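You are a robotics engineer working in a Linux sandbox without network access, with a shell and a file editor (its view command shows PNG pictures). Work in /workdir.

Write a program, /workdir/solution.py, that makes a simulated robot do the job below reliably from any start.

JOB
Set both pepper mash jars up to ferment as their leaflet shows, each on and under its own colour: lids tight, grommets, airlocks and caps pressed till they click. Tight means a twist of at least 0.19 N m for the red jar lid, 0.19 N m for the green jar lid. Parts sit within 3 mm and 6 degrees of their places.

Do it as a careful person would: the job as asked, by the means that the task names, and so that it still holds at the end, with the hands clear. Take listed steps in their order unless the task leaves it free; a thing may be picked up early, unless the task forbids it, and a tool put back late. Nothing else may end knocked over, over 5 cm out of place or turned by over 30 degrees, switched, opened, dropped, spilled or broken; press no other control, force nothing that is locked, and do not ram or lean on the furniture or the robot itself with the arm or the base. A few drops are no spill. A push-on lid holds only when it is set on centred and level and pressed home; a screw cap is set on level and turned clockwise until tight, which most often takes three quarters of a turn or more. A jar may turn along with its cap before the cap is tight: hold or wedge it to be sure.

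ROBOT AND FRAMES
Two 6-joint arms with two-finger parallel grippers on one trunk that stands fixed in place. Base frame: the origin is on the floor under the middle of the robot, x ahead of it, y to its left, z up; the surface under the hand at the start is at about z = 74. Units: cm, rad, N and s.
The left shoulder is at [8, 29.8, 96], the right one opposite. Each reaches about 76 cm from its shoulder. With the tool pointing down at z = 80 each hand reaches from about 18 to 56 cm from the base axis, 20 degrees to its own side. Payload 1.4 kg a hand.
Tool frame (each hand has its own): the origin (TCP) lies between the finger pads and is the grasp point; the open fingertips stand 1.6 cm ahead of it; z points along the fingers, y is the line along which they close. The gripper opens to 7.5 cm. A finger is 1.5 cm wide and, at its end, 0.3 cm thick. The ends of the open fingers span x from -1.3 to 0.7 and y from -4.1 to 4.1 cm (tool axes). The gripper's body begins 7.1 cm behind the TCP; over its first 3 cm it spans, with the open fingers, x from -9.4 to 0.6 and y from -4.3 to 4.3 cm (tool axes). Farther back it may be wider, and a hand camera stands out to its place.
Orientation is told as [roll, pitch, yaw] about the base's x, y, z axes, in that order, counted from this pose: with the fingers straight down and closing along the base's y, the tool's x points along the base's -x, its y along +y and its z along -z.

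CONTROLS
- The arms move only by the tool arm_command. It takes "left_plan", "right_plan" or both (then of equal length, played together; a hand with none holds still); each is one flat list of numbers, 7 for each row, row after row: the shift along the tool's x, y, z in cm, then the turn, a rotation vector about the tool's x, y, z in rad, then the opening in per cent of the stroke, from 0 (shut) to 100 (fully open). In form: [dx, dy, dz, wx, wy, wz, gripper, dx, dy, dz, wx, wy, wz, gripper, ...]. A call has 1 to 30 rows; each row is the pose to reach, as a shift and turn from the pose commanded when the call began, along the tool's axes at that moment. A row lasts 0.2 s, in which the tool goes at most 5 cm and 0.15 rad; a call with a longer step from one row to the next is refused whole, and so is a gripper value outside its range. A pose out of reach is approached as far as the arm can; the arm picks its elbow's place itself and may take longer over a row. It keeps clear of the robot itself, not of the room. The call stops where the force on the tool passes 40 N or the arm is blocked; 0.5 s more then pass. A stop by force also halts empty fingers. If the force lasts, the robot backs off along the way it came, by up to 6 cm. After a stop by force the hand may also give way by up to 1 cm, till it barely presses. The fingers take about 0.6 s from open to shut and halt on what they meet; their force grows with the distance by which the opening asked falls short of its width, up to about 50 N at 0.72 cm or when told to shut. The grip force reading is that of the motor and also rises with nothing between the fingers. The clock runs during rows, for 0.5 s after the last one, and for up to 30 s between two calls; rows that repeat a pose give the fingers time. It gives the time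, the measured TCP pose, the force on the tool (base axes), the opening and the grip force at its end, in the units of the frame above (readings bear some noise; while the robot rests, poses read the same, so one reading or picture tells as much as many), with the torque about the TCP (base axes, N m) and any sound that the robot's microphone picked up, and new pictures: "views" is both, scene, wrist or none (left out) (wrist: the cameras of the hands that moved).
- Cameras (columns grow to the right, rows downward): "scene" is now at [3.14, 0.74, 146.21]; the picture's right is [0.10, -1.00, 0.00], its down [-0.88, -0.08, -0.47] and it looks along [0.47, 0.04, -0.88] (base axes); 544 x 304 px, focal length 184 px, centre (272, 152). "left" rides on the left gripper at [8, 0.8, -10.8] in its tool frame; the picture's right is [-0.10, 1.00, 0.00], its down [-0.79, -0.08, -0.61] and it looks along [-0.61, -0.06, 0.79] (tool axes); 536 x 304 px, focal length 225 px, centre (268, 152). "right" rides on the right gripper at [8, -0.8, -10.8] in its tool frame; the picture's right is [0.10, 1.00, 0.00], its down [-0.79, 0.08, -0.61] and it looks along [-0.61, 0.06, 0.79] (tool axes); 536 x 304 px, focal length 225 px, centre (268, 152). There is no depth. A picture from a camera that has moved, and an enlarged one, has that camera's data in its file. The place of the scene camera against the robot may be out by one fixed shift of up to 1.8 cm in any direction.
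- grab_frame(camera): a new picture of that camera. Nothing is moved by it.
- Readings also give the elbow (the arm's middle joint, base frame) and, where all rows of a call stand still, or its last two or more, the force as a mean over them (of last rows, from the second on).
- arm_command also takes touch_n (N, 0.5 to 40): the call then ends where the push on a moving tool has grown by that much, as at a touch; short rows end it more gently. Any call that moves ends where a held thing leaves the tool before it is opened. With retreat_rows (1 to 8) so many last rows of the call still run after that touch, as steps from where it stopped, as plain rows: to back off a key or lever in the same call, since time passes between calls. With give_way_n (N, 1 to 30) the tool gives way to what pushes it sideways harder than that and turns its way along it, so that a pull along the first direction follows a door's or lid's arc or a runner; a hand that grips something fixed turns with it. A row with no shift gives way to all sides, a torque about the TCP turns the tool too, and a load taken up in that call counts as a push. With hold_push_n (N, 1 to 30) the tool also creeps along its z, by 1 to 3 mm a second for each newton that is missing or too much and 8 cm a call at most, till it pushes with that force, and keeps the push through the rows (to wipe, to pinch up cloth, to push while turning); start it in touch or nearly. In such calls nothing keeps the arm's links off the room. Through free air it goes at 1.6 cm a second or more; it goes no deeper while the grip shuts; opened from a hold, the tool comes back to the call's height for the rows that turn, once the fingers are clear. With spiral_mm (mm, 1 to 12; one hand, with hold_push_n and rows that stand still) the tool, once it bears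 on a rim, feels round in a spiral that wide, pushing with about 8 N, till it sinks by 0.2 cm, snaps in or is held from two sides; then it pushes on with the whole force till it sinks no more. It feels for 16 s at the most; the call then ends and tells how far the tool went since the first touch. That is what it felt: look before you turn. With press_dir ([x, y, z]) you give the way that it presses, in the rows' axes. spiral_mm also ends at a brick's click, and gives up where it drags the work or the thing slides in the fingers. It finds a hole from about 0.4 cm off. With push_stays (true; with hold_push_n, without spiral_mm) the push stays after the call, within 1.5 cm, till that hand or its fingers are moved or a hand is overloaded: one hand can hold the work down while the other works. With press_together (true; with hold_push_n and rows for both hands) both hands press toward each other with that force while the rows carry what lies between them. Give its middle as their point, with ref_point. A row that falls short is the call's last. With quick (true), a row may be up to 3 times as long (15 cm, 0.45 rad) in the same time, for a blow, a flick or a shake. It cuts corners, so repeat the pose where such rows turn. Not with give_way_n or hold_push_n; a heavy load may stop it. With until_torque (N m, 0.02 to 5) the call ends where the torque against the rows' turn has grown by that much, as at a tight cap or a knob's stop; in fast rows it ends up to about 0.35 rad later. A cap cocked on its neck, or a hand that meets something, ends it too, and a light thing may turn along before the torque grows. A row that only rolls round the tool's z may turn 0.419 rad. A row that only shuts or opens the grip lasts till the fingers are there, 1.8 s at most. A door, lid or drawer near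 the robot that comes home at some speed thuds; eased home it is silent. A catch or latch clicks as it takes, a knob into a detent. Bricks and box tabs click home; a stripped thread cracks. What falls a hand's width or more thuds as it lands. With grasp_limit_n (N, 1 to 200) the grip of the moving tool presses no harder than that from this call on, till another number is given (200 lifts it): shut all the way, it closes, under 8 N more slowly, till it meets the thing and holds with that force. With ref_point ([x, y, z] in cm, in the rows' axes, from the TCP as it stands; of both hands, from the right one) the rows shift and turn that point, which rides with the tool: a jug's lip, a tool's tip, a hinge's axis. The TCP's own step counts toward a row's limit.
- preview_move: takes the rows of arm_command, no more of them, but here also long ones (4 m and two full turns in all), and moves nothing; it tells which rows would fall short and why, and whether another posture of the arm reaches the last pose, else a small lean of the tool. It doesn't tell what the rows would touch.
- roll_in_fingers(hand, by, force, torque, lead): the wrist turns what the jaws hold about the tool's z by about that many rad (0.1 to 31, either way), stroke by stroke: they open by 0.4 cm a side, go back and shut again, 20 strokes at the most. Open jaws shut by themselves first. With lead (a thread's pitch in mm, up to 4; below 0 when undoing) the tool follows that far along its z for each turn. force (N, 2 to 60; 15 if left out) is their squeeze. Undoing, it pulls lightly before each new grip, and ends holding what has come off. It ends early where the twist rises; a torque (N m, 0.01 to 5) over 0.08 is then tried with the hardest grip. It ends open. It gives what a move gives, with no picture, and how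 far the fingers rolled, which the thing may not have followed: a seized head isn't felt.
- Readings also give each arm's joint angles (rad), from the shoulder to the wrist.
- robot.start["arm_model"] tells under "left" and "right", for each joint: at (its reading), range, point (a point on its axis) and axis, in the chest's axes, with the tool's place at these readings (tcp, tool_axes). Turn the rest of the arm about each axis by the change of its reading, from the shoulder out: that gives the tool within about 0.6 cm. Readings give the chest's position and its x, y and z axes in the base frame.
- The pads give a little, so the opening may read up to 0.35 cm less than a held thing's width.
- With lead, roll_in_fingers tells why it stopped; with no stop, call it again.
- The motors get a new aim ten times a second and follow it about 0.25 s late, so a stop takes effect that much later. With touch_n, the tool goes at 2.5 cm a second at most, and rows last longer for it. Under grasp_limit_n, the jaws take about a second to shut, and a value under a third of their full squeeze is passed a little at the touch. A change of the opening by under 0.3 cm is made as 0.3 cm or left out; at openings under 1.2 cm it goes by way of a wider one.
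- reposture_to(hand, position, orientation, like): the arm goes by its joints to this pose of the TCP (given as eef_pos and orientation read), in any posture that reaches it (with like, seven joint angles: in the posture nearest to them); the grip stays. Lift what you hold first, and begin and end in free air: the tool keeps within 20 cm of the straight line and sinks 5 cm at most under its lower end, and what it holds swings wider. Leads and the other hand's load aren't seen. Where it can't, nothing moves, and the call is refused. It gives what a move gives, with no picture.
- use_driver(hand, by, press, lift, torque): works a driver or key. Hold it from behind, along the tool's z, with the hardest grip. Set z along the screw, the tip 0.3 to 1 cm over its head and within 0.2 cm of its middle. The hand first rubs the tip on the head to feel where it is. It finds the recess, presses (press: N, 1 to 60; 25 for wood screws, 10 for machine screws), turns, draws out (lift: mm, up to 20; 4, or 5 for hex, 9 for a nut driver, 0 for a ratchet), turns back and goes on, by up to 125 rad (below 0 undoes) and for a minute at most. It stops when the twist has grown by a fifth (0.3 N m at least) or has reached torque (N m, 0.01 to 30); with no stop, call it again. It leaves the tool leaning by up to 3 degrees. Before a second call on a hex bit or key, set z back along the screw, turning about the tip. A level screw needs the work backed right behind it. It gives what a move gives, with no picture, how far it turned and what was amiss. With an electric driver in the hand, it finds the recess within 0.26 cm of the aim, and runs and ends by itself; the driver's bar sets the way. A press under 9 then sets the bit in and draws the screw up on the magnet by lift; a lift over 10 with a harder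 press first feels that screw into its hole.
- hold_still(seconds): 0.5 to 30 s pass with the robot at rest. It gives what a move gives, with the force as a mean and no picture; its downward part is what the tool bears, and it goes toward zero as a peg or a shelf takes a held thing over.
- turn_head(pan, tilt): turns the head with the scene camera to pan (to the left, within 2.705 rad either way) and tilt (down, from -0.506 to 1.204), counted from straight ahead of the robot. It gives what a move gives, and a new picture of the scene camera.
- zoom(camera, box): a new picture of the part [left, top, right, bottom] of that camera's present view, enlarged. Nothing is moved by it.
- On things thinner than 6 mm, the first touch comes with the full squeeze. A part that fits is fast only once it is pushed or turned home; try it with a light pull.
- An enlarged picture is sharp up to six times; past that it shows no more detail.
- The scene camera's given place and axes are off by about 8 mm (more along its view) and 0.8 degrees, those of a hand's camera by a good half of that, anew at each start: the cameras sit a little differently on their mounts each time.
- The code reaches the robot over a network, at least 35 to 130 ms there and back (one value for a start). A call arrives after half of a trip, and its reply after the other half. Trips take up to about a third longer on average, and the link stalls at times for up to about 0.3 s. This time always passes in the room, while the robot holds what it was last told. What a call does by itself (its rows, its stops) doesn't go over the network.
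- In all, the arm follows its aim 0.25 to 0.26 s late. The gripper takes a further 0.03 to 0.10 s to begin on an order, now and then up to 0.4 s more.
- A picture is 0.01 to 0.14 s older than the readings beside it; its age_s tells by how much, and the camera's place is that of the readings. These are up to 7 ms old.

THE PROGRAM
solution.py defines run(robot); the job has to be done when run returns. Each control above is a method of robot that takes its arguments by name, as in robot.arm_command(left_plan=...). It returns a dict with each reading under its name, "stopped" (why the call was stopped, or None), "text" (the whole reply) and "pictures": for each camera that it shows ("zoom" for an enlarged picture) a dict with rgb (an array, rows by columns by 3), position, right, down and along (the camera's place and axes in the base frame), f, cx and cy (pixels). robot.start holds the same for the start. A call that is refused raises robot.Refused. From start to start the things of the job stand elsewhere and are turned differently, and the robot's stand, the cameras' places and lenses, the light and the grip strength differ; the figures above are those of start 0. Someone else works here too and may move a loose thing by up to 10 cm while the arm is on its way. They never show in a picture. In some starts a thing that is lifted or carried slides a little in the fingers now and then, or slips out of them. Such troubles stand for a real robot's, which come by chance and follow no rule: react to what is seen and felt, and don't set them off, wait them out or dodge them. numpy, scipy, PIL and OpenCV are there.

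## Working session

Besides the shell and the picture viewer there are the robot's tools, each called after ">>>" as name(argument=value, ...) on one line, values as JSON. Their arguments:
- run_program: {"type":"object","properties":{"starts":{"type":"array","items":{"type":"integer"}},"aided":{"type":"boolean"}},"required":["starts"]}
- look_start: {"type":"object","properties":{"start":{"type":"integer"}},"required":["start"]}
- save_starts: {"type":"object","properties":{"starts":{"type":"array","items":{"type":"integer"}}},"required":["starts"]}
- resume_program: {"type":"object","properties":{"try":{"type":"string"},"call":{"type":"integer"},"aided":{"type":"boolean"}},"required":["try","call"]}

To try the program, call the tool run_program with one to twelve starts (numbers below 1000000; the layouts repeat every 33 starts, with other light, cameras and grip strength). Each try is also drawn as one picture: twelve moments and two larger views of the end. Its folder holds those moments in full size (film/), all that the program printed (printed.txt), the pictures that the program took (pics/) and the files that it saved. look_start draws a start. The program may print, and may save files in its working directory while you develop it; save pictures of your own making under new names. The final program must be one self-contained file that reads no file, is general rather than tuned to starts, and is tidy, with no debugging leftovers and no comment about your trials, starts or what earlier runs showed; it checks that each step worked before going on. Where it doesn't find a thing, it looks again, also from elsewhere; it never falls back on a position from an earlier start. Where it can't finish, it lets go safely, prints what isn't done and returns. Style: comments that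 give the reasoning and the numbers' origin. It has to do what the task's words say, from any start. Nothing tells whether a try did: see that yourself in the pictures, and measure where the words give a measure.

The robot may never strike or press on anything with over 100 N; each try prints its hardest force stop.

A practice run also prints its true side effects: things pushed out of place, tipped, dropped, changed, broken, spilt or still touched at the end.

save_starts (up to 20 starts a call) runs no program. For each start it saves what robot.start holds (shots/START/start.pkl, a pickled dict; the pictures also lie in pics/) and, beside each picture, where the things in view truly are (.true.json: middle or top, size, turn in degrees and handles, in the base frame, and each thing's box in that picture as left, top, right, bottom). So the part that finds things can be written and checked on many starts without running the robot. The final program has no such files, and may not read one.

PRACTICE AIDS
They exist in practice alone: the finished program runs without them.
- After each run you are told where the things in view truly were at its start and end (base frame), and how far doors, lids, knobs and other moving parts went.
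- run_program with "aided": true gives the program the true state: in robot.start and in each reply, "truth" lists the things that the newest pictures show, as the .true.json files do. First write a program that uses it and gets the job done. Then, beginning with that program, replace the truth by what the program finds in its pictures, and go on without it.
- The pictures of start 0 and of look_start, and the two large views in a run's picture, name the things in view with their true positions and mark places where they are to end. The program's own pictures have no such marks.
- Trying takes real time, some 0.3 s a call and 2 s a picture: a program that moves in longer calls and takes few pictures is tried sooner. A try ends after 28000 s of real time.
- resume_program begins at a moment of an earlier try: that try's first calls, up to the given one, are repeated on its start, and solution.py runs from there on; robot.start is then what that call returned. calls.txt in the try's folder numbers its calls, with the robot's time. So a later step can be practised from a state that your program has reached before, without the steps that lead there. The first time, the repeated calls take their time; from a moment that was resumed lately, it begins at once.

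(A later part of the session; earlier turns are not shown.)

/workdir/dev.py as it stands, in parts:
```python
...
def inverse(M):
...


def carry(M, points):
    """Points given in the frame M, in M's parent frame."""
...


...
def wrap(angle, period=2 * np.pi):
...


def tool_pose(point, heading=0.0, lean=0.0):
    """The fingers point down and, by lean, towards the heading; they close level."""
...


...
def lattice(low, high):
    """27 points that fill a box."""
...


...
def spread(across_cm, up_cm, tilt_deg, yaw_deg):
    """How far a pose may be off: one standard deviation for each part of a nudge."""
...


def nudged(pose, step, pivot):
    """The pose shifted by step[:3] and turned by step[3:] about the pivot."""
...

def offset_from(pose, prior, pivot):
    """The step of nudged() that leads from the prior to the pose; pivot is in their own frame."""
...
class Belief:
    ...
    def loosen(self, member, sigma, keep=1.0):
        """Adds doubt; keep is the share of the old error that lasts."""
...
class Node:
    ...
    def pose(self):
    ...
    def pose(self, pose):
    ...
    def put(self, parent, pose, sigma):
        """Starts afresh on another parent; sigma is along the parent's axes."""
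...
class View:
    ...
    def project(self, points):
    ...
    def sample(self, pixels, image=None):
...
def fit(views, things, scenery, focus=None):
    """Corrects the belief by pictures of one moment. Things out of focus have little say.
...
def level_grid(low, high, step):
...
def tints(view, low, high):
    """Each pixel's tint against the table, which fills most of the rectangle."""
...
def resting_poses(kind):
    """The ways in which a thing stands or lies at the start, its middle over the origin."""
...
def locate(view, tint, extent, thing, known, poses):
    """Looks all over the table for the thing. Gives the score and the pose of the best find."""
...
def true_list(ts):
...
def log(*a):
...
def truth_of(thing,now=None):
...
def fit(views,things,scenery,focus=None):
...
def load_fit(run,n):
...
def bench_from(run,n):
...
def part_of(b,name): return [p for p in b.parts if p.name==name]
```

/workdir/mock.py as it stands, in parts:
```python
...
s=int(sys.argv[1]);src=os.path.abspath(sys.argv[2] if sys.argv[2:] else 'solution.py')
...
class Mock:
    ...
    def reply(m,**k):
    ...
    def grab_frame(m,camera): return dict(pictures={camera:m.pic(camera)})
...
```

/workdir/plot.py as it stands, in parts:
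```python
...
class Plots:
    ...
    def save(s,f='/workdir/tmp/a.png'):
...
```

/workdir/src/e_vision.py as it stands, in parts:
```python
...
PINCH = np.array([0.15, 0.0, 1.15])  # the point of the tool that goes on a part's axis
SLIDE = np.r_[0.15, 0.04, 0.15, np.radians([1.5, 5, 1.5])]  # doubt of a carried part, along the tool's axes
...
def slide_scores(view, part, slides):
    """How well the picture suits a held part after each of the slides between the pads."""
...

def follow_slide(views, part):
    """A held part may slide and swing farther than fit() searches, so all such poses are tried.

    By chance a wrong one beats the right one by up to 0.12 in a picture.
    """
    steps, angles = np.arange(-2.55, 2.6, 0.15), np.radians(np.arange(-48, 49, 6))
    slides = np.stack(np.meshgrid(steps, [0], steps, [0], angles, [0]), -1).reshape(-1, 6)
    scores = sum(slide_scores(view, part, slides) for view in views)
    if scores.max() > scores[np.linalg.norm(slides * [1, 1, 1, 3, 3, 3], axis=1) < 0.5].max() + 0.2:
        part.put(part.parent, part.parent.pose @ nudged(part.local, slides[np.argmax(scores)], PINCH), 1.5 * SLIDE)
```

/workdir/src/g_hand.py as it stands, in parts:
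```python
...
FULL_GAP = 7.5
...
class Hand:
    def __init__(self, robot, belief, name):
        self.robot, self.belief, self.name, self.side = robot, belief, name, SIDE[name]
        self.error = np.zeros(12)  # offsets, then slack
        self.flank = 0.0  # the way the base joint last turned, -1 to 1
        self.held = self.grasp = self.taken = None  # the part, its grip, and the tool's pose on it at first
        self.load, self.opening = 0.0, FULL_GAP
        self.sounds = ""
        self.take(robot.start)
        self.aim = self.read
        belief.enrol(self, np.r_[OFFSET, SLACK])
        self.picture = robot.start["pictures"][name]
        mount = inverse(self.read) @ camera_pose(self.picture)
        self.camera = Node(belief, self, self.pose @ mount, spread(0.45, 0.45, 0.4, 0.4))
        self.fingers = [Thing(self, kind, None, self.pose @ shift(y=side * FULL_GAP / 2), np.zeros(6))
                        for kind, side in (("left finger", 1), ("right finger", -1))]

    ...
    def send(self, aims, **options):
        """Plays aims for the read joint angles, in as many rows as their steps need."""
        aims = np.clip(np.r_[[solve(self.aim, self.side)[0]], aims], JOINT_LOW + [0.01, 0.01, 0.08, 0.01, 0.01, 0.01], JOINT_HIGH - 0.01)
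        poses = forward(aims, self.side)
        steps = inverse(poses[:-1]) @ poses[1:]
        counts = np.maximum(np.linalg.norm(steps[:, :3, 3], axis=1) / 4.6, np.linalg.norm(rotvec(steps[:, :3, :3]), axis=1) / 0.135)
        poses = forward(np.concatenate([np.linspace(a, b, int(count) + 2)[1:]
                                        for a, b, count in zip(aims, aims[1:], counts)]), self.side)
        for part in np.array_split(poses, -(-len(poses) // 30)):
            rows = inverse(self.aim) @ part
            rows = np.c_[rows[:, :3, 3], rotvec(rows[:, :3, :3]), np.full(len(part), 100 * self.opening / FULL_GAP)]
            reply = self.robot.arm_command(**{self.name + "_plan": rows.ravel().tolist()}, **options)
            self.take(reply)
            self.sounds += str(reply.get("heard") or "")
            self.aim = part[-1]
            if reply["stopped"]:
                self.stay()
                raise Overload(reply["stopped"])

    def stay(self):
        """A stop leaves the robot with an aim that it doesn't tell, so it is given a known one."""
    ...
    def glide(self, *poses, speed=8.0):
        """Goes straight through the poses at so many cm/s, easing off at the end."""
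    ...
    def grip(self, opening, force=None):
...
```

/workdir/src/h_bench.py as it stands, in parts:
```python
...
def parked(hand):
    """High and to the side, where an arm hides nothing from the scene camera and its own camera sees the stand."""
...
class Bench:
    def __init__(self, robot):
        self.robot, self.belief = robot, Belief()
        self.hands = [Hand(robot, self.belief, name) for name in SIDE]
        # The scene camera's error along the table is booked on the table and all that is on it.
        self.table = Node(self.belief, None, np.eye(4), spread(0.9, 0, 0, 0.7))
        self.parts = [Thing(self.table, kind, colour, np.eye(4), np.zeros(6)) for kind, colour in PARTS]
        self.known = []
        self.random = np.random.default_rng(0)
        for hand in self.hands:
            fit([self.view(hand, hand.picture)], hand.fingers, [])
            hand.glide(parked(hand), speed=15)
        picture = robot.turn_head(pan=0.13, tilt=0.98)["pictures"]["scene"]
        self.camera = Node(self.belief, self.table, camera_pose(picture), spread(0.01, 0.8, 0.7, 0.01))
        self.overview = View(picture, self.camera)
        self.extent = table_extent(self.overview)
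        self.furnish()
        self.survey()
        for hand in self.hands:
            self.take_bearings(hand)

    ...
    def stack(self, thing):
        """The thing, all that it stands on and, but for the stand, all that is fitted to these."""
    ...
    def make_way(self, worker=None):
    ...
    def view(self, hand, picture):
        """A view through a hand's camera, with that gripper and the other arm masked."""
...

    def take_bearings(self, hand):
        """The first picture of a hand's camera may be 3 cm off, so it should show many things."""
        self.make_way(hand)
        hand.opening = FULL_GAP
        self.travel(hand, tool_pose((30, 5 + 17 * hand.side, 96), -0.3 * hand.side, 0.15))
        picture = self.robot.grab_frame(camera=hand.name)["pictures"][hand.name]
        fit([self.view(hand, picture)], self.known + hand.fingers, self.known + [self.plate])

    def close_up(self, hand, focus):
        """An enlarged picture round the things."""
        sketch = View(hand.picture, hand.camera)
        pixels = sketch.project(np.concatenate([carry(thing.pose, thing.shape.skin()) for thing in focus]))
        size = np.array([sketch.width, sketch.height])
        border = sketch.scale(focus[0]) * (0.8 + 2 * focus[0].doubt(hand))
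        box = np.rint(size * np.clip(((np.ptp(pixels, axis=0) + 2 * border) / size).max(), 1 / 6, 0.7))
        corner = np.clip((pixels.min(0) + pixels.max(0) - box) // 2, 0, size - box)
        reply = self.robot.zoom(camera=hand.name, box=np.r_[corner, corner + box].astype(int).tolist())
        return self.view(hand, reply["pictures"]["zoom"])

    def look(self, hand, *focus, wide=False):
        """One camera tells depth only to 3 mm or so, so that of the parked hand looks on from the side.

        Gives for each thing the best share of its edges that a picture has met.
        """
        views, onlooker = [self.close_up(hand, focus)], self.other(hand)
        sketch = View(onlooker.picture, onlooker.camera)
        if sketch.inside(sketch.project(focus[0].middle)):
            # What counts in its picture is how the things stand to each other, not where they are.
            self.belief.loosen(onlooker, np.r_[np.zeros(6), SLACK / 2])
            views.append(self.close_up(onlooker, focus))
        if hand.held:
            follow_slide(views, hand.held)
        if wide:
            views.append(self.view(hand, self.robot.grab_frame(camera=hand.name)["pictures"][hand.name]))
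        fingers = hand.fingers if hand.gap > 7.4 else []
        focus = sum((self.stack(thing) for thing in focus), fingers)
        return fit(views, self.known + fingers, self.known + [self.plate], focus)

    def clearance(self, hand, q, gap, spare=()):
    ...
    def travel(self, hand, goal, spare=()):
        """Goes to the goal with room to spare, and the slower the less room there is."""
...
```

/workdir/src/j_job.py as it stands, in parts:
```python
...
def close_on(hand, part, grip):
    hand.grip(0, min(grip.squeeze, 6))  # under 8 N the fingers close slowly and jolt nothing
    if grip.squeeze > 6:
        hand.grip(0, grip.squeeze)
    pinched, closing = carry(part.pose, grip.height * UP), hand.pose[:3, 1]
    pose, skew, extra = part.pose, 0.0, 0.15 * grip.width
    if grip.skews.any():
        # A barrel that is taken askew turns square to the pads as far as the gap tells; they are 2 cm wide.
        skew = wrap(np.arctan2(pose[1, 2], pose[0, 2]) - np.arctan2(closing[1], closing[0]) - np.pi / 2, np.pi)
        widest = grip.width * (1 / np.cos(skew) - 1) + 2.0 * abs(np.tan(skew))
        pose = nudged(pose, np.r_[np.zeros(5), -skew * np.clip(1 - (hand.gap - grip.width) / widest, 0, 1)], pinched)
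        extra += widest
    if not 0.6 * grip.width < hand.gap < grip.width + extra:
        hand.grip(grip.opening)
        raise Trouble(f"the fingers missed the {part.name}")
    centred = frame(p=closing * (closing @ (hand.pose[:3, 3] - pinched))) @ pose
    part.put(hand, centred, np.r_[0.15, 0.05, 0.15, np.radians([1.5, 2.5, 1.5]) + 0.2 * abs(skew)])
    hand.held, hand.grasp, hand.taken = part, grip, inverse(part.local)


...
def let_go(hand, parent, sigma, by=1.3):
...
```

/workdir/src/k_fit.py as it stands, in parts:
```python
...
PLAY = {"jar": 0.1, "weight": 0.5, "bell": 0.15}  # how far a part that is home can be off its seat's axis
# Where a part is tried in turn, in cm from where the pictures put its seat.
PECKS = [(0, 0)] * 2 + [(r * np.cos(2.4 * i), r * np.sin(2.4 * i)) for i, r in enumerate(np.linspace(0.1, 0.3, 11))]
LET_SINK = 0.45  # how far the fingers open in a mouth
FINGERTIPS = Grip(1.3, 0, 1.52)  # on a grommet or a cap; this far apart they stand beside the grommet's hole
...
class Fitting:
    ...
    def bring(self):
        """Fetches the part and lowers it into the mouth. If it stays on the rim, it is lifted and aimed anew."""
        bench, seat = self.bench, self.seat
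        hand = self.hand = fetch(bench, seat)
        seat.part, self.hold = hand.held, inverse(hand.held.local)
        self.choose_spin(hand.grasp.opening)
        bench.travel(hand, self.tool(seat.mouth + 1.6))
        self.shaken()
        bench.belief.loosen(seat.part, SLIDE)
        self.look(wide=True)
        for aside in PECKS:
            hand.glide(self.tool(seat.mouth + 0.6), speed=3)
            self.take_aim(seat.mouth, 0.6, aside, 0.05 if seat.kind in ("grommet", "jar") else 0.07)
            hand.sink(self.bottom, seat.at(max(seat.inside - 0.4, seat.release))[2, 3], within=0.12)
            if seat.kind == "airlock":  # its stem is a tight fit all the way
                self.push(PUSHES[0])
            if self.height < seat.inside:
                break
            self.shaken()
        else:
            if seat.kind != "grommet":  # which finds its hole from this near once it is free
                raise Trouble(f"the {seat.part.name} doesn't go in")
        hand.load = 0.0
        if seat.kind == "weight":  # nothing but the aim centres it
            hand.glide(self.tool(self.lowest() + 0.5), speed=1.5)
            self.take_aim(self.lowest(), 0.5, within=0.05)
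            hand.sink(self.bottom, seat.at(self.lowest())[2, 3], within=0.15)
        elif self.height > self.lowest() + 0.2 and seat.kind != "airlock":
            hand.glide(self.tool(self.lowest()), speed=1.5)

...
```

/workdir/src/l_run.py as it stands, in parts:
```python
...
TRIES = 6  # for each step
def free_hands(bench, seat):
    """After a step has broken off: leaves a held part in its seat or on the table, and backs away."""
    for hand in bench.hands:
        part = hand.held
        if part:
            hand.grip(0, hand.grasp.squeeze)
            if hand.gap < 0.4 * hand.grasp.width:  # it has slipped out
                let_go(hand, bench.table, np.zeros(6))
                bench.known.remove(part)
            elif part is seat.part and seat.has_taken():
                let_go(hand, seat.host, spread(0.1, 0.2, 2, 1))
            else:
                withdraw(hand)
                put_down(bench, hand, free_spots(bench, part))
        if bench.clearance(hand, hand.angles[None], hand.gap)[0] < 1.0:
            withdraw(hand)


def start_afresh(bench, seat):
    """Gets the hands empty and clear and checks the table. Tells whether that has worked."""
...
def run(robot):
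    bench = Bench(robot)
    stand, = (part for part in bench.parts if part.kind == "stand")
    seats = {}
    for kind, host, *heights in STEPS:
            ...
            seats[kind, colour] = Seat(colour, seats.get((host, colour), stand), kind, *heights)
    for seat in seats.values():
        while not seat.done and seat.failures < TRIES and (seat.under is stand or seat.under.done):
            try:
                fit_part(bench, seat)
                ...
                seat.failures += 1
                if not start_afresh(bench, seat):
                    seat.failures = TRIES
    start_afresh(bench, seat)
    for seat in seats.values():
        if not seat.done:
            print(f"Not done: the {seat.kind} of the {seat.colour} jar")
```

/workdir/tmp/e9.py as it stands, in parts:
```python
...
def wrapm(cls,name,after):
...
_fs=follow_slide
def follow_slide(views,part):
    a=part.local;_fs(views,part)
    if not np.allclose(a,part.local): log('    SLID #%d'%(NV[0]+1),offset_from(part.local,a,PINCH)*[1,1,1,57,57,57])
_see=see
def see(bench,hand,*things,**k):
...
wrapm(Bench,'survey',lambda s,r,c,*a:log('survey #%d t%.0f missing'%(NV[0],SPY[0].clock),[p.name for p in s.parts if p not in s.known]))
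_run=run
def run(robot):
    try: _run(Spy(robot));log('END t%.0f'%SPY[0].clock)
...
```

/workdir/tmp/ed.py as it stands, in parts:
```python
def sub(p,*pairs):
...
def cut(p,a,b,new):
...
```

```bash
cd /workdir && cat > tmp/bj.py <<'E'
import sys,glob,re
from dev import *
def yerr(p,now):
    t=truth_of(p,now);return t and wrap(np.degrees(np.arctan2(p.pose[1,0],p.pose[0,0]))-t['yaw'],90)
res={}
for d in sorted(glob.glob('runs/025_start*')):
    run=d[5:]
    for col,n in re.findall(r'pick (\w+) jar .* #(\d+)',open(d+'/log.txt').read())[:2]:
        n=int(n);o=[]
        for blur in (0.12,0.05):
          for k in (n+1,n+2):
            views,things,scenery,now=load_fit(run,k);p=[t for t in things if t.name==col+' jar'][0]
            if k==n+1 and blur==.12: o.append(yerr(p,now))
            p.shape.blur=blur;sd=np.degrees(np.sqrt(np.diag(p.belief.covariance)[p.block][5]))
            p.belief.loosen(p,spread(.1,0,0,5));fit(views,things,scenery,[p]);o.append(yerr(p,now))
        print(run,col,np.array(o,float).round(1),'sd %.1f'%sd);res[run,col,n]=o
print(np.sqrt(np.nanmean(np.array(list(res.values()),float)**2,0)))
E
./py tmp/bj.py
```

```text
025_start10 red [ 0.4 -0.2  0.4  0.2  0.8] sd 2.0
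025_start10 red [0.8 2.1 2.1 2.3 2.3] sd 1.6
025_start2 red [ 1.2  0.5 -0.4 -0.4 -2.6] sd 2.2
025_start2 green [-3.3 -1.8 -2.5 -0.8 -0.8] sd 2.0
025_start4 red [4.2 2.3 2.6 0.6 1.4] sd 2.6
025_start4 green [1.2 0.7 1.5 0.5 2.6] sd 1.7
025_start6 green [ 0.1 -1.3 -0.1 -4.1 -0.1] sd 3.8
025_start6 green [-0.3 -1.5 -0.2 -4.1 -0.2] sd 3.8
025_start8 red [-1.5 -0.4  0.7 -0.2  0.8] sd 1.6
025_start8 green [1.8 1.3 1.6 1.9 0.4] sd 1.9
025_start9 red [-1.2 -1.7 -1.5 -5.2 -4.1] sd 2.6
025_start9 red [ 5.1  5.1  3.9 -0.1  3.2] sd 6.1
[2.33 2.   1.84 2.42 2.03]
```

```bash
cd /workdir && cat > tmp/x.py <<'E'
from ed import *
cut('src/e_vision.py','def follow_slide(',None,'''def follow_slide(views, part):
    """A held part may slide and swing farther than fit() searches, so all such poses are tried.

    Tells whether one is taken. By chance a wrong one scores up to twice as high as the right one.
    """
    steps, angles = np.arange(-2.55, 2.6, 0.15), np.radians(np.arange(-48, 49, 6))
    slides = np.stack(np.meshgrid(steps, [0], steps, [0], angles, [0]), -1).reshape(-1, 6)
    scores = sum(slide_scores(view, part, slides) for view in views)
    if scores.max() < 2 * scores[np.linalg.norm(slides * [1, 1, 1, 3, 3, 3], axis=1) < 0.5].max() + 0.15:
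        return False
    part.put(part.parent, part.parent.pose @ nudged(part.local, slides[np.argmax(scores)], PINCH), 1.5 * SLIDE)
    return True
''')
cut('src/h_bench.py','    def take_bearings(','    def close_up(','''    def landmarks(self):
        """The printed lines of the leaflet would be mistaken for its edges."""
        return [thing for thing in self.known if thing.kind != "leaflet"]

    def take_bearings(self):
        """The first picture of a hand's camera may be 3 cm off, so it should show many things.

        Pictures in three postures tell the errors of the joints from those of the table's place.
        """
        for hand in self.hands:
            self.make_way(hand)
            hand.opening = FULL_GAP
            for pose in (tool_pose((30, 5 + 17 * hand.side, 96), -0.3 * hand.side, 0.15),
                         tool_pose((40, 3 + 12 * hand.side, 97), -0.4 * hand.side, 0.45), parked(hand)):
                self.travel(hand, pose)
                picture = self.robot.grab_frame(camera=hand.name)["pictures"][hand.name]
                fit([self.view(hand, picture)], self.landmarks() + hand.fingers, self.known + [self.plate])

''')
sub('src/h_bench.py',('''        for hand in self.hands:
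            self.take_bearings(hand)
''','''        self.take_bearings()
'''),
('''        if hand.held:
            follow_slide(views, hand.held)
        if wide:
            views.append(self.view(hand, self.robot.grab_frame(camera=hand.name)["pictures"][hand.name]))
        fingers = hand.fingers if hand.gap > 7.4 else []
        focus = sum((self.stack(thing) for thing in focus), fingers)
        return fit(views, self.known + fingers, self.known + [self.plate], focus)
''','''        around = [self.view(hand, self.robot.grab_frame(camera=hand.name)["pictures"][hand.name])] if wide else []
        fingers = hand.fingers if hand.gap > 7.4 else []
        things, focus = self.landmarks() + fingers, sum((self.stack(thing) for thing in focus), fingers)
        met = fit(views + around, things, self.known + [self.plate], focus)
        if met.get(hand.held, 1) < 0.5 and follow_slide(views, hand.held):
            met = fit(views + around, things, self.known + [self.plate], focus)
        return met
'''))
sub('src/k_fit.py',
('''# Where a part is tried in turn, in cm from where the pictures put its seat.
PECKS = [(0, 0)] * 2 + [(r * np.cos(2.4 * i), r * np.sin(2.4 * i)) for i, r in enumerate(np.linspace(0.1, 0.3, 11))]
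''','''# Where a part is tried in turn, in cm from where the pictures put its seat. A jar is also turned,
# since pictures tell its turn to 2 degrees or so and its pocket allows no more.
PECKS = [(0, 0)] * 2 + [(r * np.cos(2.4 * i), r * np.sin(2.4 * i)) for i, r in enumerate(np.linspace(0.1, 0.3, 11))]
JAR_PECKS = [(0, 0)] * 4 + PECKS[:-4]
JAR_TURNS = np.radians([0, 3.5, -3.5, 0, 7, -7, 0, 2.5, -2.5, 0, 2.5, -2.5, 0])
'''),
('''        for aside in PECKS:
            hand.glide(''','''        for aside, self.spin in zip(JAR_PECKS if seat.kind == "jar" else PECKS, self.spin + JAR_TURNS * (seat.kind == "jar")):
            hand.glide('''))
sub('src/g_hand.py',('''            if reply["stopped"]:
                self.stay()
''','''            if reply["stopped"]:
                self.dropped |= "left the tool" in reply["stopped"]
                self.stay()
'''),('''        self.sounds = ""
''','''        self.sounds, self.dropped = "", False
'''))
sub('src/l_run.py',('''            hand.grip(0, hand.grasp.squeeze)
            if hand.gap < 0.4 * hand.grasp.width:  # it has slipped out
                let_go(hand, bench.table, np.zeros(6))
''','''            hand.grip(0, hand.grasp.squeeze)
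            if hand.dropped or hand.gap < 0.4 * hand.grasp.width:
                let_go(hand, bench.table, np.zeros(6), by=2.5)
'''),
('''    for seat in seats.values():
        while not seat.done and seat.failures < TRIES and (seat.under is stand or seat.under.done):
''','''    stuck = set()  # the jars at which a step has failed for good
    for seat in seats.values():
        while not seat.done and seat.colour not in stuck:
'''),
('''                if not start_afresh(bench, seat):
                    seat.failures = TRIES
''','''                if not start_afresh(bench, seat):
                    stuck = {"red", "green"}
                if seat.failures == TRIES:
                    stuck.add(seat.colour)
'''))
sub('src/j_job.py',('''    hand.held, hand.grasp, hand.taken = part, grip, inverse(part.local)
''','''    hand.held, hand.grasp, hand.taken, hand.dropped = part, grip, inverse(part.local), False
'''))
sub('tmp/e9.py',('''    a=part.local;_fs(views,part)
    if not np.allclose(a,part.local): log('    SLID #%d'%(NV[0]+1),offset_from(part.local,a,PINCH)*[1,1,1,57,57,57])
''','''    a=part.local;r=_fs(views,part)
    if r: log('    SLID #%d'%(NV[0]+1),offset_from(part.local,a,PINCH)*[1,1,1,57,57,57])
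    return r
'''),("_run=run\n","""def tb(s,r,c,*a): log('bearings #%d'%NV[0],'table',s.table.pose[:2,3],'stand err',[(p.middle-truth_of(p)['centre'])[:2] for p in s.known if p.kind=='stand' and truth_of(p)],[np.degrees(h.error[:6]).round(1) for h in s.hands])
wrapm(Bench,'take_bearings',tb)
_run=run
"""))
E
./py tmp/x.py; sh mk.sh; sh ex.sh tmp/e9.py; timeout 550 ./py mock.py 9 | tail -5; head -12 /tmp/mock/log.txt | cut -c1-200
```

```text
Not done: the grommet of the red jar
Not done: the airlock of the red jar
Not done: the bell of the red jar
Not done: the cap of the red jar
sim 968 s, 356 pictures, real 43 s
   [2] heard snap
   [5] heard snap
   [6] heard snap
   [7] heard snap
survey #4 t7 missing []
   [10] heard snap
   [12] heard snap
   [14] heard snap
   [15] heard snap
   [18] heard snap
   [20] heard snap
   [23] heard snap
```

>>> run_program(starts=[9,6,8,10,12,14], aided=true)

```text
start 9: the program ran to its end; ended at 993 s after 898 calls; force stops 0; side effects: none; picture: runs/026_start9/film.png
truly, at the start (base frame, cm): jar stand middle [58.0, -1.9, 75.6], turned -97.0 degrees; red mash jar middle [62.7, 23.2, 78.6], turned 2.0 degrees; glass weight middle [41.3, -5.9, 75.1], turned 159.0 degrees; white airlock bell middle [36.3, 15.4, 75.5], turned -54.0 degrees; green mash jar middle [51.5, -24.5, 78.6], turned -94.0 degrees; glass weight middle [34.0, -6.4, 75.1], turned 172.0 degrees; white airlock bell middle [41.8, 3.1, 75.5], turned -79.0 degrees; red jar lid middle [45.2, 28.0, 74.9], turned 99.0 degrees; red grommet middle [36.3, 35.8, 74.8], turned -99.0 degrees; red airlock middle [78.7, 30.1, 75.7], turned -125.0 degrees; red airlock cap middle [37.1, 23.2, 74.8], turned 61.0 degrees; green jar lid middle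 [42.3, -20.3, 74.9], turned -71.0 degrees; green grommet middle [39.0, 10.8, 74.8], turned 85.0 degrees; green airlock middle [71.1, -22.8, 75.7], turned -6.0 degrees; green airlock cap middle [45.6, 8.4, 74.8], turned -174.0 degrees; airlock rack middle [59.0, 33.5, 75.2], turned -90.0 degrees
truly, at the end (base frame, cm): jar stand middle [58.0, -1.9, 75.6], turned -97.0 degrees; red mash jar middle [59.3, 3.8, 79.8], turned -8.0 degrees; glass weight middle [59.2, 3.8, 82.1], turned -173.0 degrees; white airlock bell middle [34.6, 16.7, 75.5], turned -56.0 degrees; green mash jar middle [57.9, -7.7, 79.8], turned -9.0 degrees; glass weight middle [58.1, -7.9, 82.1], turned -176.0 degrees; white airlock bell middle [41.8, 3.1, 75.5], turned -79.0 degrees; red jar lid middle [59.3, 3.8, 83.9], turned -71.0 degrees; red grommet middle [59.3, 3.8, 85.0], turned -179.0 degrees; red airlock middle [59.3, 3.8, 87.5], turned -167.0 degrees; red airlock cap middle [37.1, 23.2, 74.8], turned 61.0 degrees; green jar lid middle [57.9, -7.7, 83.9], turned 165.0 degrees; green grommet middle [57.9, -7.7, 85.0], turned 60.0 degrees; green airlock middle [57.9, -7.7, 87.5], turned 32.0 degrees; green airlock cap middle [45.6, 8.4, 74.8], turned -174.0 degrees
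red bell: the bell is not where it should be
red bell: the bell is not where it should be
red bell: the bell is not where it should be
red bell: the bell is not where it should be
red bell: no bell is to be seen
red bell: no bell is to be seen
green bell: no bell is to be seen
green bell: no bell is to be seen
green bell: no bell is to be seen
green bell: no bell is to be seen
green bell: no bell is to be seen
green bell: no bell is to be seen
Not done: the bell of the red jar
Not done: the bell of the green jar
Not done: the cap of the red jar
Not done: the cap of the green jar

start 6: the program ran to its end; ended at 943 s after 876 calls; force stops 0; side effects: none; picture: runs/026_start6/film.png
truly, at the start (base frame, cm): jar stand middle [46.5, 4.0, 75.6], turned -91.0 degrees; red mash jar middle [62.2, 33.5, 78.6], turned -138.0 degrees; glass weight middle [30.6, 20.4, 75.1], turned -32.0 degrees; white airlock bell middle [41.4, 30.9, 75.5], turned -93.0 degrees; green mash jar middle [68.7, -22.1, 78.6], turned -65.0 degrees; glass weight middle [29.1, 1.7, 75.1], turned 81.0 degrees; white airlock bell middle [32.7, -25.6, 75.5], turned 127.0 degrees; red jar lid middle [39.6, 25.2, 74.9], turned -4.0 degrees; red grommet middle [32.9, 26.1, 74.8], turned 180.0 degrees; red airlock middle [48.4, 24.3, 75.7], turned -115.0 degrees; red airlock cap middle [33.9, 8.1, 74.8], turned 71.0 degrees; green jar lid middle [41.5, -12.7, 74.9], turned -163.0 degrees; green grommet middle [30.2, -4.9, 74.8], turned 69.0 degrees; green airlock middle [52.8, -29.8, 75.7], turned -45.0 degrees; green airlock cap middle [29.6, -15.4, 74.8], turned 20.0 degrees; airlock rack middle [49.0, 33.5, 75.2], turned -90.0 degrees
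truly, at the end (base frame, cm): jar stand middle [46.5, 4.0, 75.6], turned -91.0 degrees; red mash jar middle [47.2, 9.8, 79.8], turned 177.0 degrees; glass weight middle [46.9, -1.7, 82.1], turned -66.0 degrees; green mash jar middle [47.0, -1.8, 79.8], turned -93.0 degrees; glass weight middle [47.0, 9.7, 82.1], turned 54.0 degrees; red jar lid middle [47.2, 9.8, 83.9], turned -128.0 degrees; red grommet middle [47.2, 9.8, 85.0], turned 154.0 degrees; red airlock middle [47.2, 9.8, 87.5], turned 35.0 degrees; red airlock cap middle [47.2, 9.8, 90.7], turned 102.0 degrees; green jar lid middle [47.0, -1.8, 83.9], turned 40.0 degrees; green grommet middle [47.0, -1.8, 85.0], turned 39.0 degrees; green airlock middle [47.0, -1.8, 87.5], turned -50.0 degrees; green airlock cap middle [47.0, -1.8, 90.8], turned 51.0 degrees; airlock rack middle [49.0, 33.5, 75.2], turned -90.0 degrees; airlock rack middle [49.0, -23.5, 75.2], turned -89.0 degrees
red airlock: the red airlock is not where it should be

start 8: the program ran to its end; ended at 956 s after 878 calls; force stops 0; side effects: none; picture: runs/026_start8/film.png
truly, at the start (base frame, cm): jar stand middle [50.1, 7.0, 75.6], turned -49.0 degrees; red mash jar middle [49.9, 25.0, 78.6], turned 153.0 degrees; glass weight middle [31.8, 20.1, 75.1], turned -95.0 degrees; white airlock bell middle [40.7, 38.7, 75.5], turned 18.0 degrees; green mash jar middle [53.4, -14.9, 78.6], turned 34.0 degrees; glass weight middle [31.3, 3.0, 75.1], turned -101.0 degrees; white airlock bell middle [44.6, -19.2, 75.5], turned 152.0 degrees; red jar lid middle [39.4, 26.5, 74.9], turned 23.0 degrees; red grommet middle [69.9, 31.0, 74.8], turned 67.0 degrees; red airlock middle [58.6, 29.7, 75.7], turned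 -97.0 degrees; red airlock cap middle [35.1, 35.2, 74.8], turned -92.0 degrees; green jar lid middle [38.7, -10.9, 74.9], turned 79.0 degrees; green grommet middle [28.7, -5.0, 74.8], turned 117.0 degrees; green airlock middle [62.9, -28.4, 75.7], turned 109.0 degrees; green airlock cap middle [38.8, -22.1, 74.8], turned -178.0 degrees; airlock rack middle [53.9, 33.5, 75.2], turned -91.0 degrees
truly, at the end (base frame, cm): jar stand middle [50.1, 7.1, 75.6], turned -49.0 degrees; red mash jar middle [46.8, 11.8, 79.8], turned 129.0 degrees; glass weight middle [46.9, 11.9, 82.1], turned -75.0 degrees; green mash jar middle [54.4, 3.1, 79.8], turned 39.0 degrees; glass weight middle [54.3, 3.1, 82.1], turned -68.0 degrees; red jar lid middle [46.8, 11.8, 83.9], turned -122.0 degrees; red grommet middle [46.8, 11.8, 85.0], turned 15.0 degrees; red airlock middle [46.8, 11.8, 87.5], turned 147.0 degrees; red airlock cap middle [46.8, 11.8, 90.7], turned -101.0 degrees; green jar lid middle [54.4, 3.1, 83.9], turned -31.0 degrees; green grommet middle [54.4, 3.1, 85.0], turned 162.0 degrees; green airlock middle [54.4, 3.1, 87.5], turned -148.0 degrees; green airlock cap middle [54.4, 3.1, 90.7], turned -142.0 degrees
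red bell: the bell is not where it should be

start 10: the program ran to its end; ended at 1098 s after 1002 calls; force stops 0; side effects: none; picture: runs/026_start10/film.png
truly, at the start (base frame, cm): jar stand middle [60.4, 5.2, 75.6], turned 88.0 degrees; red mash jar middle [37.9, 27.6, 78.6], turned -156.0 degrees; glass weight middle [35.3, 10.7, 75.1], turned -79.0 degrees; white airlock bell middle [47.8, -0.5, 75.5], turned 57.0 degrees; green mash jar middle [73.8, -24.2, 78.6], turned 72.0 degrees; glass weight middle [50.8, -13.4, 75.1], turned -79.0 degrees; white airlock bell middle [43.4, -6.0, 75.5], turned 37.0 degrees; red jar lid middle [36.0, -5.7, 74.9], turned 78.0 degrees; red grommet middle [61.9, -13.5, 74.8], turned -100.0 degrees; red airlock middle [70.7, 30.7, 75.7], turned 82.0 degrees; red airlock cap middle [48.4, 34.7, 74.8], turned 101.0 degrees; green jar lid middle [43.3, 6.4, 74.9], turned 101.0 degrees; green grommet middle [51.0, 4.5, 74.8], turned 174.0 degrees; green airlock middle [48.8, -22.0, 75.7], turned -159.0 degrees; green airlock cap middle [40.5, -21.8, 74.8], turned 150.0 degrees
truly, at the end (base frame, cm): jar stand middle [60.4, 5.1, 75.6], turned 88.0 degrees; red mash jar middle [59.6, -0.6, 79.8], turned 176.0 degrees; glass weight middle [60.1, 10.8, 82.1], turned -60.0 degrees; green mash jar middle [60.0, 11.0, 79.8], turned 86.0 degrees; glass weight middle [59.5, -0.7, 82.1], turned -72.0 degrees; red jar lid middle [59.6, -0.6, 83.9], turned -56.0 degrees; red grommet middle [59.6, -0.6, 85.0], turned -75.0 degrees; red airlock middle [59.6, -0.6, 87.5], turned 100.0 degrees; red airlock cap middle [59.6, -0.6, 90.7], turned 66.0 degrees; green jar lid middle [60.0, 11.0, 83.9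], turned -32.0 degrees; green grommet middle [60.0, 11.0, 85.0], turned -162.0 degrees; green airlock middle [60.0, 11.0, 87.5], turned -146.0 degrees; green airlock cap middle [60.1, 11.0, 90.8], turned -170.0 degrees

start 12: the program ran to its end; ended at 1246 s after 1201 calls; force stops 0; side effects: none; picture: runs/026_start12/film.png
truly, at the start (base frame, cm): jar stand middle [51.5, 14.9, 75.6], turned -88.0 degrees; red mash jar middle [33.4, 33.4, 78.6], turned 81.0 degrees; glass weight middle [51.5, 31.3, 75.1], turned 7.0 degrees; white airlock bell middle [38.1, 9.0, 75.5], turned -174.0 degrees; green mash jar middle [59.4, -7.7, 78.6], turned -96.0 degrees; glass weight middle [30.3, -22.7, 75.1], turned -179.0 degrees; white airlock bell middle [48.4, -11.9, 75.5], turned -20.0 degrees; red jar lid middle [32.3, 8.1, 74.9], turned -82.0 degrees; red grommet middle [33.0, 20.8, 74.8], turned 27.0 degrees; red airlock cap middle [32.2, 41.1, 74.8], turned -165.0 degrees; green jar lid middle [37.3, -0.9, 74.9], turned 39.0 degrees; green grommet middle [36.5, -11.3, 74.8], turned 67.0 degrees; green airlock middle [46.5, -4.7, 75.7], turned -49.0 degrees; green airlock cap middle [45.7, -19.8, 74.8], turned -19.0 degrees; airlock rack middle [54.0, 38.5, 75.2], turned -90.0 degrees; airlock rack middle [54.0, -18.5, 75.2], turned -90.0 degrees
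truly, at the end (base frame, cm): jar stand middle [51.5, 14.9, 75.6], turned -89.0 degrees; red mash jar middle [52.0, 20.8, 79.8], turned 90.0 degrees; glass weight middle [51.9, 20.8, 82.1], turned -11.0 degrees; green mash jar middle [52.3, 9.1, 79.8], turned -90.0 degrees; glass weight middle [52.1, 9.1, 82.1], turned -113.0 degrees; red jar lid middle [52.0, 20.8, 83.9], turned 164.0 degrees; red grommet middle [52.0, 20.8, 85.0], turned 60.0 degrees; red airlock middle [52.0, 20.8, 87.5], turned 139.0 degrees; red airlock cap middle [52.0, 20.8, 90.7], turned 102.0 degrees; green jar lid middle [52.3, 9.1, 83.9], turned -64.0 degrees; green grommet middle [52.3, 9.1, 85.0], turned 99.0 degrees; green airlock middle [52.3, 9.1, 87.5], turned 148.0 degrees; green airlock cap middle [52.2, 9.1, 90.8], turned 13.0 degrees

start 14: the program ran to its end; ended at 907 s after 851 calls; force stops 0; side effects: none; picture: runs/026_start14/film.png
truly, at the start (base frame, cm): jar stand middle [55.4, 10.0, 75.6], turned -90.0 degrees; red mash jar middle [46.5, 36.0, 78.6], turned -2.0 degrees; glass weight middle [37.6, 35.7, 75.1], turned -80.0 degrees; white airlock bell middle [70.0, 40.5, 75.5], turned 47.0 degrees; green mash jar middle [37.5, -13.8, 78.6], turned 49.0 degrees; glass weight middle [73.2, -16.7, 75.1], turned -170.0 degrees; white airlock bell middle [64.4, 8.7, 75.5], turned -155.0 degrees; red jar lid middle [39.5, 1.8, 74.9], turned -140.0 degrees; red grommet middle [40.0, 27.9, 74.8], turned -66.0 degrees; red airlock middle [41.9, 45.0, 75.7], turned 140.0 degrees; red airlock cap middle [50.2, 43.7, 74.8], turned -53.0 degrees; green jar lid middle [44.1, 16.2, 74.9], turned 4.0 degrees; green grommet middle [35.0, -6.0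, 74.8], turned 86.0 degrees; green airlock middle [49.0, -14.6, 75.7], turned 76.0 degrees; green airlock cap middle [58.5, -8.1, 74.8], turned 160.0 degrees; airlock rack middle [59.0, 38.5, 75.2], turned -90.0 degrees
truly, at the end (base frame, cm): jar stand middle [55.4, 10.0, 75.6], turned -90.0 degrees; red mash jar middle [56.1, 15.8, 79.8], turned -2.0 degrees; glass weight middle [56.0, 15.7, 82.1], turned -106.0 degrees; white airlock bell middle [70.0, 40.5, 75.5], turned 47.0 degrees; green mash jar middle [56.0, 4.2, 79.8], turned 88.0 degrees; glass weight middle [55.8, 4.2, 82.1], turned -166.0 degrees; red jar lid middle [56.1, 15.8, 83.9], turned 119.0 degrees; red grommet middle [56.1, 15.8, 85.0], turned -78.0 degrees; red airlock middle [56.1, 15.8, 87.5], turned 164.0 degrees; red airlock cap middle [50.2, 43.7, 74.8], turned -53.0 degrees; green jar lid middle [56.0, 4.2, 83.9], turned -146.0 degrees; green grommet middle [56.0, 4.2, 85.0], turned 117.0 degrees; green airlock middle [56.0, 4.2, 87.5], turned -132.0 degrees; green airlock cap middle [58.5, -8.1, 74.8], turned 160.0 degrees
red bell: the bell is out of reach
red bell: the bell is out of reach
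red bell: the bell is out of reach
red bell: the bell is out of reach
red bell: the bell is out of reach
red bell: the bell is out of reach
green bell: the bell is out of reach
green bell: the bell is out of reach
green bell: the bell is out of reach
green bell: the bell is out of reach
green bell: the bell is out of reach
green bell: the bell is out of reach
Not done: the bell of the red jar
Not done: the bell of the green jar
Not done: the cap of the red jar
Not done: the cap of the green jar
```

```bash
cd /workdir; grep -h -E "bearings|survey #4" runs/026_*/log.txt | cut -c1-220; python3 tmp/st.py 026; grep -n -A12 "== red bell" runs/026_start9/log.txt | cut -c1-170 | head -24;  grep -n -B3 "TROUBLE" runs/026_start6/log.txt runs/026_start8/log.txt| cut -c1-190; grep -n -E "survey" runs/026_start14/log.txt | head -3
```

```text
survey #4 t8 missing []
bearings #10 table [-0.28  0.63] stand err [array([0.61, 1.59])] [array([-1.9,  0.7, -0.7,  2.2,  0.9, -0.6]), array([ 1.2,  0.5, -1.5, -1.3,  1. ,  1.1])]
survey #4 t8 missing []
bearings #10 table [1.24 0.98] stand err [array([0.32, 0.36])] [array([-0.5,  0.5, -0.8, -0. , -0.2, -4.5]), array([-0.5,  0.5, -0.7, -0.7, -2.5, -1.1])]
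survey #4 t9 missing []
bearings #10 table [1.02 0.4 ] stand err [array([0.12, 0.13])] [array([-2. ,  0.6, -0.4,  1.4, -3. ,  1. ]), array([-0.3,  0.3, -0.9,  1.6,  0.3,  1.4])]
survey #4 t9 missing []
bearings #10 table [1.17 0.95] stand err [array([ 0.01, -0.36])] [array([ 0.3,  0.6, -0.7,  0.1,  1. ,  2.4]), array([-1.4,  0.2,  0.1,  1.1, -0.9,  1.9])]
survey #4 t9 missing []
bearings #10 table [0.48 0.43] stand err [array([-0.1 , -0.41])] [array([-0.3,  0.4, -0.1,  0.5, -0.3,  3.3]), array([-0.8,  0.1, -0.1,  1.8,  0.1, -1.2])]
survey #4 t9 missing ['bell']
bearings #10 table [-0.73  0.79] stand err [array([ 0.57, -1.59])] [array([ 1.2,  0.6, -1.2, -1. ,  0.1,  0.1]), array([-1.1,  1.2, -1.4,  3. ,  2. , -3.2])]
026_start10 rjar l50 n3 b0.8|gjar l60 n1 b2.7|rwei l45 n2 b0.5|gwei l29 n2 b1.0|rlid l39 n1 b0.7|glid l28 n1 b0.7|rgro l45 n1 b0.1 p22|ggro l44 n1 b0.3 p22|rairx3 l69 n1 b0.2 p17|gairx3 l69 n1 b0.6 p22|rbel l50 n1 b1.0|gbel l49 n1 b0.7|rcap l45 n1 b0.1 p17|gcap l39 n1 b0.5 p8
026_start12 rjar l14 n1 b1.2|gjar l50 n1 b1.7|rwei l20 n2 b0.4|gwei l39 n2 b0.4|rlid l10 n1 b0.3|glid l20 n1 b0.4|rgro l15 n1 b0.3 p22|ggro l20 n2 b0.5 p22|rairx2 l60 n1 b0.1 p22|gairx2 l65 n1 b0.4 p22|rbel l20 n1 b0.6|gbel l35 n1 b0.3|rcap l34 n8 b0.1 p17|gcap l39 n5 b0.3 p8
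026_start14 rjar l20 n2 b1.1|gjar l30 n5 b0.3|rwei l20 n2 b1.0|gweix2 l40 n2 b0.2|rlid l39 n5 b1.4|glid l30 n1 b0.3|rgro l20 n1 b0.4 p22|ggro l30 n1 b0.4 p22|rair l65 n1 b0.7 p22|gairx2 l64 n1 b0.8 p22|rbelx0 l- n0 b- !!|rbelx0 l- n0 b- !!|rbelx0 l- n0 b- !!|rbelx0 l- n0 b- !!|rbelx0 l- n0 b- !!|rbelx0 l- n0 b- !!|gbelx0 l- n0 b- !!|gbelx0 l- n0 b- !!|gbelx0 l- n0 b- !!|gbelx0 l- n0 b- !!|gbelx0 l- n0 b- !!|gbelx0 l- n0 b- !!
026_start6 rjar l29 n1 b0.1|gjar l60 n1 b0.5|rwei l30 n2 b0.9|gwei l25 n2 b0.5|rlid l45 n1 b0.2|glid l20 n1 b0.9|rgro l40 n1 b0.2 p22|ggro l20 n1 b0.2 p22|rair l- n0 b- !!|rair l74 n1 b0.6 p17|gairx2 l65 n1 b0.5 p22|rbel l19 n1 b0.4|gbel l40 n1 b0.4|rcap l25 n1 b0.5 p8|gcap l24 n1 b0.1 p8
026_start8 rjar l20 n1 b0.1|gjar l50 n1 b0.3|rwei l15 n2 b0.2|gwei l30 n2 b0.6|rlid l19 n1 b0.1|glid l30 n1 b0.3|rgro l45 n1 b0.3 p22|ggro l29 n2 b0.9 p22|rairx2 l65 n1 b0.7 p17|gairx2 l59 n1 b0.7 p17|rbel l- n0 b- !!|rbel l25 n1 b0.3|gbel l40 n1 b0.4|rcap l14 n1 b0.5 p8|gcap l35 n1 b0.7 p8
026_start9 rjar l40 n1 b1.2|gjar l39 n2 b0.6|rwei l41 n2 b1.2|gwei l50 n2 b0.6|rlid l40 n1 b0.5|glid l35 n1 b0.5|rgro l45 n1 b0.6 p22|ggro l51 n2 b0.3 p22|rairx2 l70 n1 b1.2 p17|gairx3 l69 n1 b0.6 p22|rbel l- n0 b- !!|rbel l- n0 b- !!|rbel l- n0 b- !!|rbel l- n0 b- !!|rbelx0 l- n0 b- !!|rbelx0 l- n0 b- !!|gbelx0 l- n0 b- !!|gbelx0 l- n0 b- !!|gbelx0 l- n0 b- !!|gbelx0 l- n0 b- !!|gbelx0 l- n0 b- !!|gbelx0 l- n0 b- !!
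171:== red bell t909 call 814
172-  pick bell [ 27.13 -31.82  75.47] left [ 0.69 50.    0.    0.94] #119
173-TROUBLE the bell is not where it should be #121 call 822 ['bring', 'fetch', 'pick_up', 'pick_up', 'see', 'see']
174-survey #123 t934 missing ['bell']
175:== red bell t934 call 829
176-  pick bell [ 27.13 -31.82  75.47] left [ 0.92 50.    0.    0.94] #123
177-TROUBLE the bell is not where it should be #125 call 834 ['bring', 'fetch', 'pick_up', 'pick_up', 'see', 'see']
178-survey #127 t950 missing ['bell']
179:== red bell t950 call 840
180-  pick bell [ 27.13 -31.81  75.47] left [ 1.03 60.    0.    0.94] #127
181-TROUBLE the bell is not where it should be #129 call 845 ['bring', 'fetch', 'pick_up', 'pick_up', 'see', 'see']
182-survey #131 t964 missing ['bell']
183:== red bell t964 call 851
184-  pick bell [ 34.93 -32.33  75.47] left [ 0.61 55.    0.    0.94] #131
185-TROUBLE the bell is not where it should be #133 call 856 ['bring', 'fetch', 'pick_up', 'pick_up', 'see', 'see']
186-survey #135 t982 missing ['bell', 'bell']
187:== red bell t982 call 862
188-TROUBLE no bell is to be seen #135 call 862 ['bring', 'fetch']
189-survey #137 t982 missing ['bell', 'bell']
190:== red bell t982 call 866
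191-TROUBLE no bell is to be seen #137 call 866 ['bring', 'fetch']
192-survey #139 t982 missing ['bell', 'bell']
193-== green bell t982 call 870
194-TROUBLE no bell is to be seen #139 call 870 ['bring', 'fetch']
runs/026_start6/log.txt-128-  look t636 est [ 0.02 -0.03] z 1.35 tilt 0.3 | true [0. 0.] z 1.20 tilt 0/0 #88 met 0.52 0.94
runs/026_start6/log.txt-129-== red airlock t636 call 585
runs/026_start6/log.txt-130-  pick red airlock [48.54 23.97 75.68] left [ 0.92 75.    0.    1.  ] #88
runs/026_start6/log.txt:131:TROUBLE the red airlock is not where it should be #91 call 596 ['bring', 'fetch', 'pick_up', 'pick_up', 'see', 'see']
--
runs/026_start8/log.txt-162-  look t782 est [ 0.08 -0.01] z -0.20 tilt 0.7 | true [0. 0.] z -0.10 tilt 0/0 #112 met 0.88 0.81
runs/026_start8/log.txt-163-== red bell t782 call 711
runs/026_start8/log.txt-164-  pick bell [40.29 38.26 75.47] left [ 0.9  45.    0.    0.97] #112
runs/026_start8/log.txt:165:TROUBLE the bell is not where it should be #115 call 720 ['bring', 'fetch', 'pick_up', 'pick_up', 'see', 'see']
1:survey #4 t9 missing []
193:survey #132 t857 missing []
196:survey #134 t857 missing []
```

```bash
cd /workdir && cat > tmp/bk.py <<'E'
"""tints and brightness of things at true places in the first survey picture"""
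import sys,glob
from dev import *
def surveys():
    seen={}
    for d in sorted(glob.glob('runs/02[3-9]_start*')+glob.glob('runs/0[3-9]?_start*')):
        if os.path.exists(d+'/ov/005.pkl'): seen[int(d.split('start')[1])]=d[5:]
    return seen
if __name__=='__main__':
  for s,run in sorted(surveys().items()):
    try: b=bench_from(run,5)
    except Exception as e: continue
    v=bench_from(run,4).views[0];now=bench_from(run,4).now
    st=[p for p in b.known if p.kind=='lid'];off=np.mean([p.middle-truth_of(p,now)['centre'] for p in st],0)*[1,1,0]
    v.camera=[m for m in b.belief.members if type(m).__name__=='Node' and m.parent is b.table][0]
    t=tints(v,*b.extent);L=np.log(v.smooth[...,1]+4);base=np.median(v.sample(v.project(level_grid(*b.extent,.5)),L));o=''
    for k,c,P in true_list(now):
        if k in('bell','weight'):
            px=v.project(carry(P,lattice((-.4,-.4,2.9 if k=='bell' else .8),(.4,.4,2.9 if k=='bell' else .8)))+off)[None]
            o+=' %s %s %.2f'%(k[0],np.median(v.sample(px,t)[0],0),np.median(v.sample(px,L))-base)
    print(s,'table %.0f'%np.exp(base),o)
E
./py tmp/bk.py
```

```text
1 table 69  w [-0.02 -0.11] -0.00 b [ 0.1  -0.09] 0.47 w [-0.03 -0.1 ] 0.06 b [ 0.11 -0.09] 0.50
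2 table 65  w [-0.06 -0.06] 0.11 b [ 0.11 -0.08] 0.42 w [-0.03 -0.1 ] -0.17 b [ 0.1  -0.07] 0.52
3 table 61  w [-0.04 -0.08] 0.01 b [ 0.11 -0.09] 0.43 w [-0.04 -0.09] 0.08 b [ 0.11 -0.08] 0.56
4 table 72  w [-0.01 -0.08] 0.15 b [ 0.12 -0.09] 0.42 w [-0.01 -0.09] 0.39 b [ 0.11 -0.07] 0.57
5 table 69  w [-0.02 -0.1 ] -0.11 b [ 0.11 -0.08] 0.44 w [-0.04 -0.11] -0.21 b [ 0.1  -0.06] 0.54
6 table 82  w [-0.04 -0.07] 0.13 b [ 0.11 -0.08] 0.37 w [-0.02 -0.07] 0.41 b [ 0.11 -0.07] 0.42
8 table 70  w [-0.04 -0.07] 0.20 b [ 0.1 -0.1] 0.36 w [-0.03 -0.08] 0.38 b [ 0.09 -0.05] 0.58
9 table 63  w [-0.04 -0.08] -0.03 b [ 0.11 -0.08] 0.43 w [-0.02 -0.09] 0.34 b [ 0.11 -0.08] 0.50
10 table 75  w [-0.02 -0.09] 0.21 b [ 0.1  -0.07] 0.55 w [-0.05 -0.09] -0.08 b [ 0.1  -0.07] 0.56
12 table 69  w [-0.02 -0.09] -0.06 b [ 0.11 -0.08] 0.43 w [-0.03 -0.09] 0.27 b [ 0.1  -0.07] 0.61
13 table 66  w [-0.01 -0.07] 0.14 b [ 0.1  -0.06] 0.51 w [-0.03 -0.08] -0.01 b [ 0.1  -0.06] 0.54
14 table 75  w [-0.04 -0.07] -0.03 b [ 0.11 -0.07] 0.41 w [-0.06 -0.08] -0.20 b [ 0.1  -0.06] 0.51
```

```bash
cd /workdir && cat > tmp/bl.py <<'E'
import sys
from dev import *
import dev
b=bench_from('026_start9',4);v=b.views[0]
bells=part_of(b,'bell');known=[p for p in b.known if p not in bells]
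t=tints(v,*b.extent);print(b.extent)
_s=dev.seeds
def seeds(p,g,th):
    Image.fromarray((255*np.clip(p,0,1)).astype(np.uint8)[::-1,::-1]).resize((900,780)).save('tmp/a.png')
    for s in _s(p,g,th): print('seed',s);yield s
dev.seeds=seeds
_q=dev.search
def search(*a):
    r=_q(*a);print('   %.2f'%r[0],end='');return r
dev.search=search
print(locate(v,t,b.extent,bells[0],known,resting_poses('bell'))[0])
E
./py tmp/bl.py
```

```text
[[ 31.5  -31.  ]
 [ 95.    42.75]]
seed [ 30.5 -32. ]
   0.28   0.31seed [ 77.25 -17.75]
   0.11seed [ 77.25 -19.75]
   0.20   0.20seed [ 77.25 -15.75]
   0.20   0.22seed [ 77.25 -13.75]
   0.22   0.22seed [ 77. -12.]
   0.24   0.24seed [ 32.25 -31.75]
   0.22   0.23seed [ 78.5 -21. ]
   0.20   0.20seed [77.25 -8.5 ]
   0.18   0.20seed [77.   -6.75]
   0.26   0.270.31093430519104004
```

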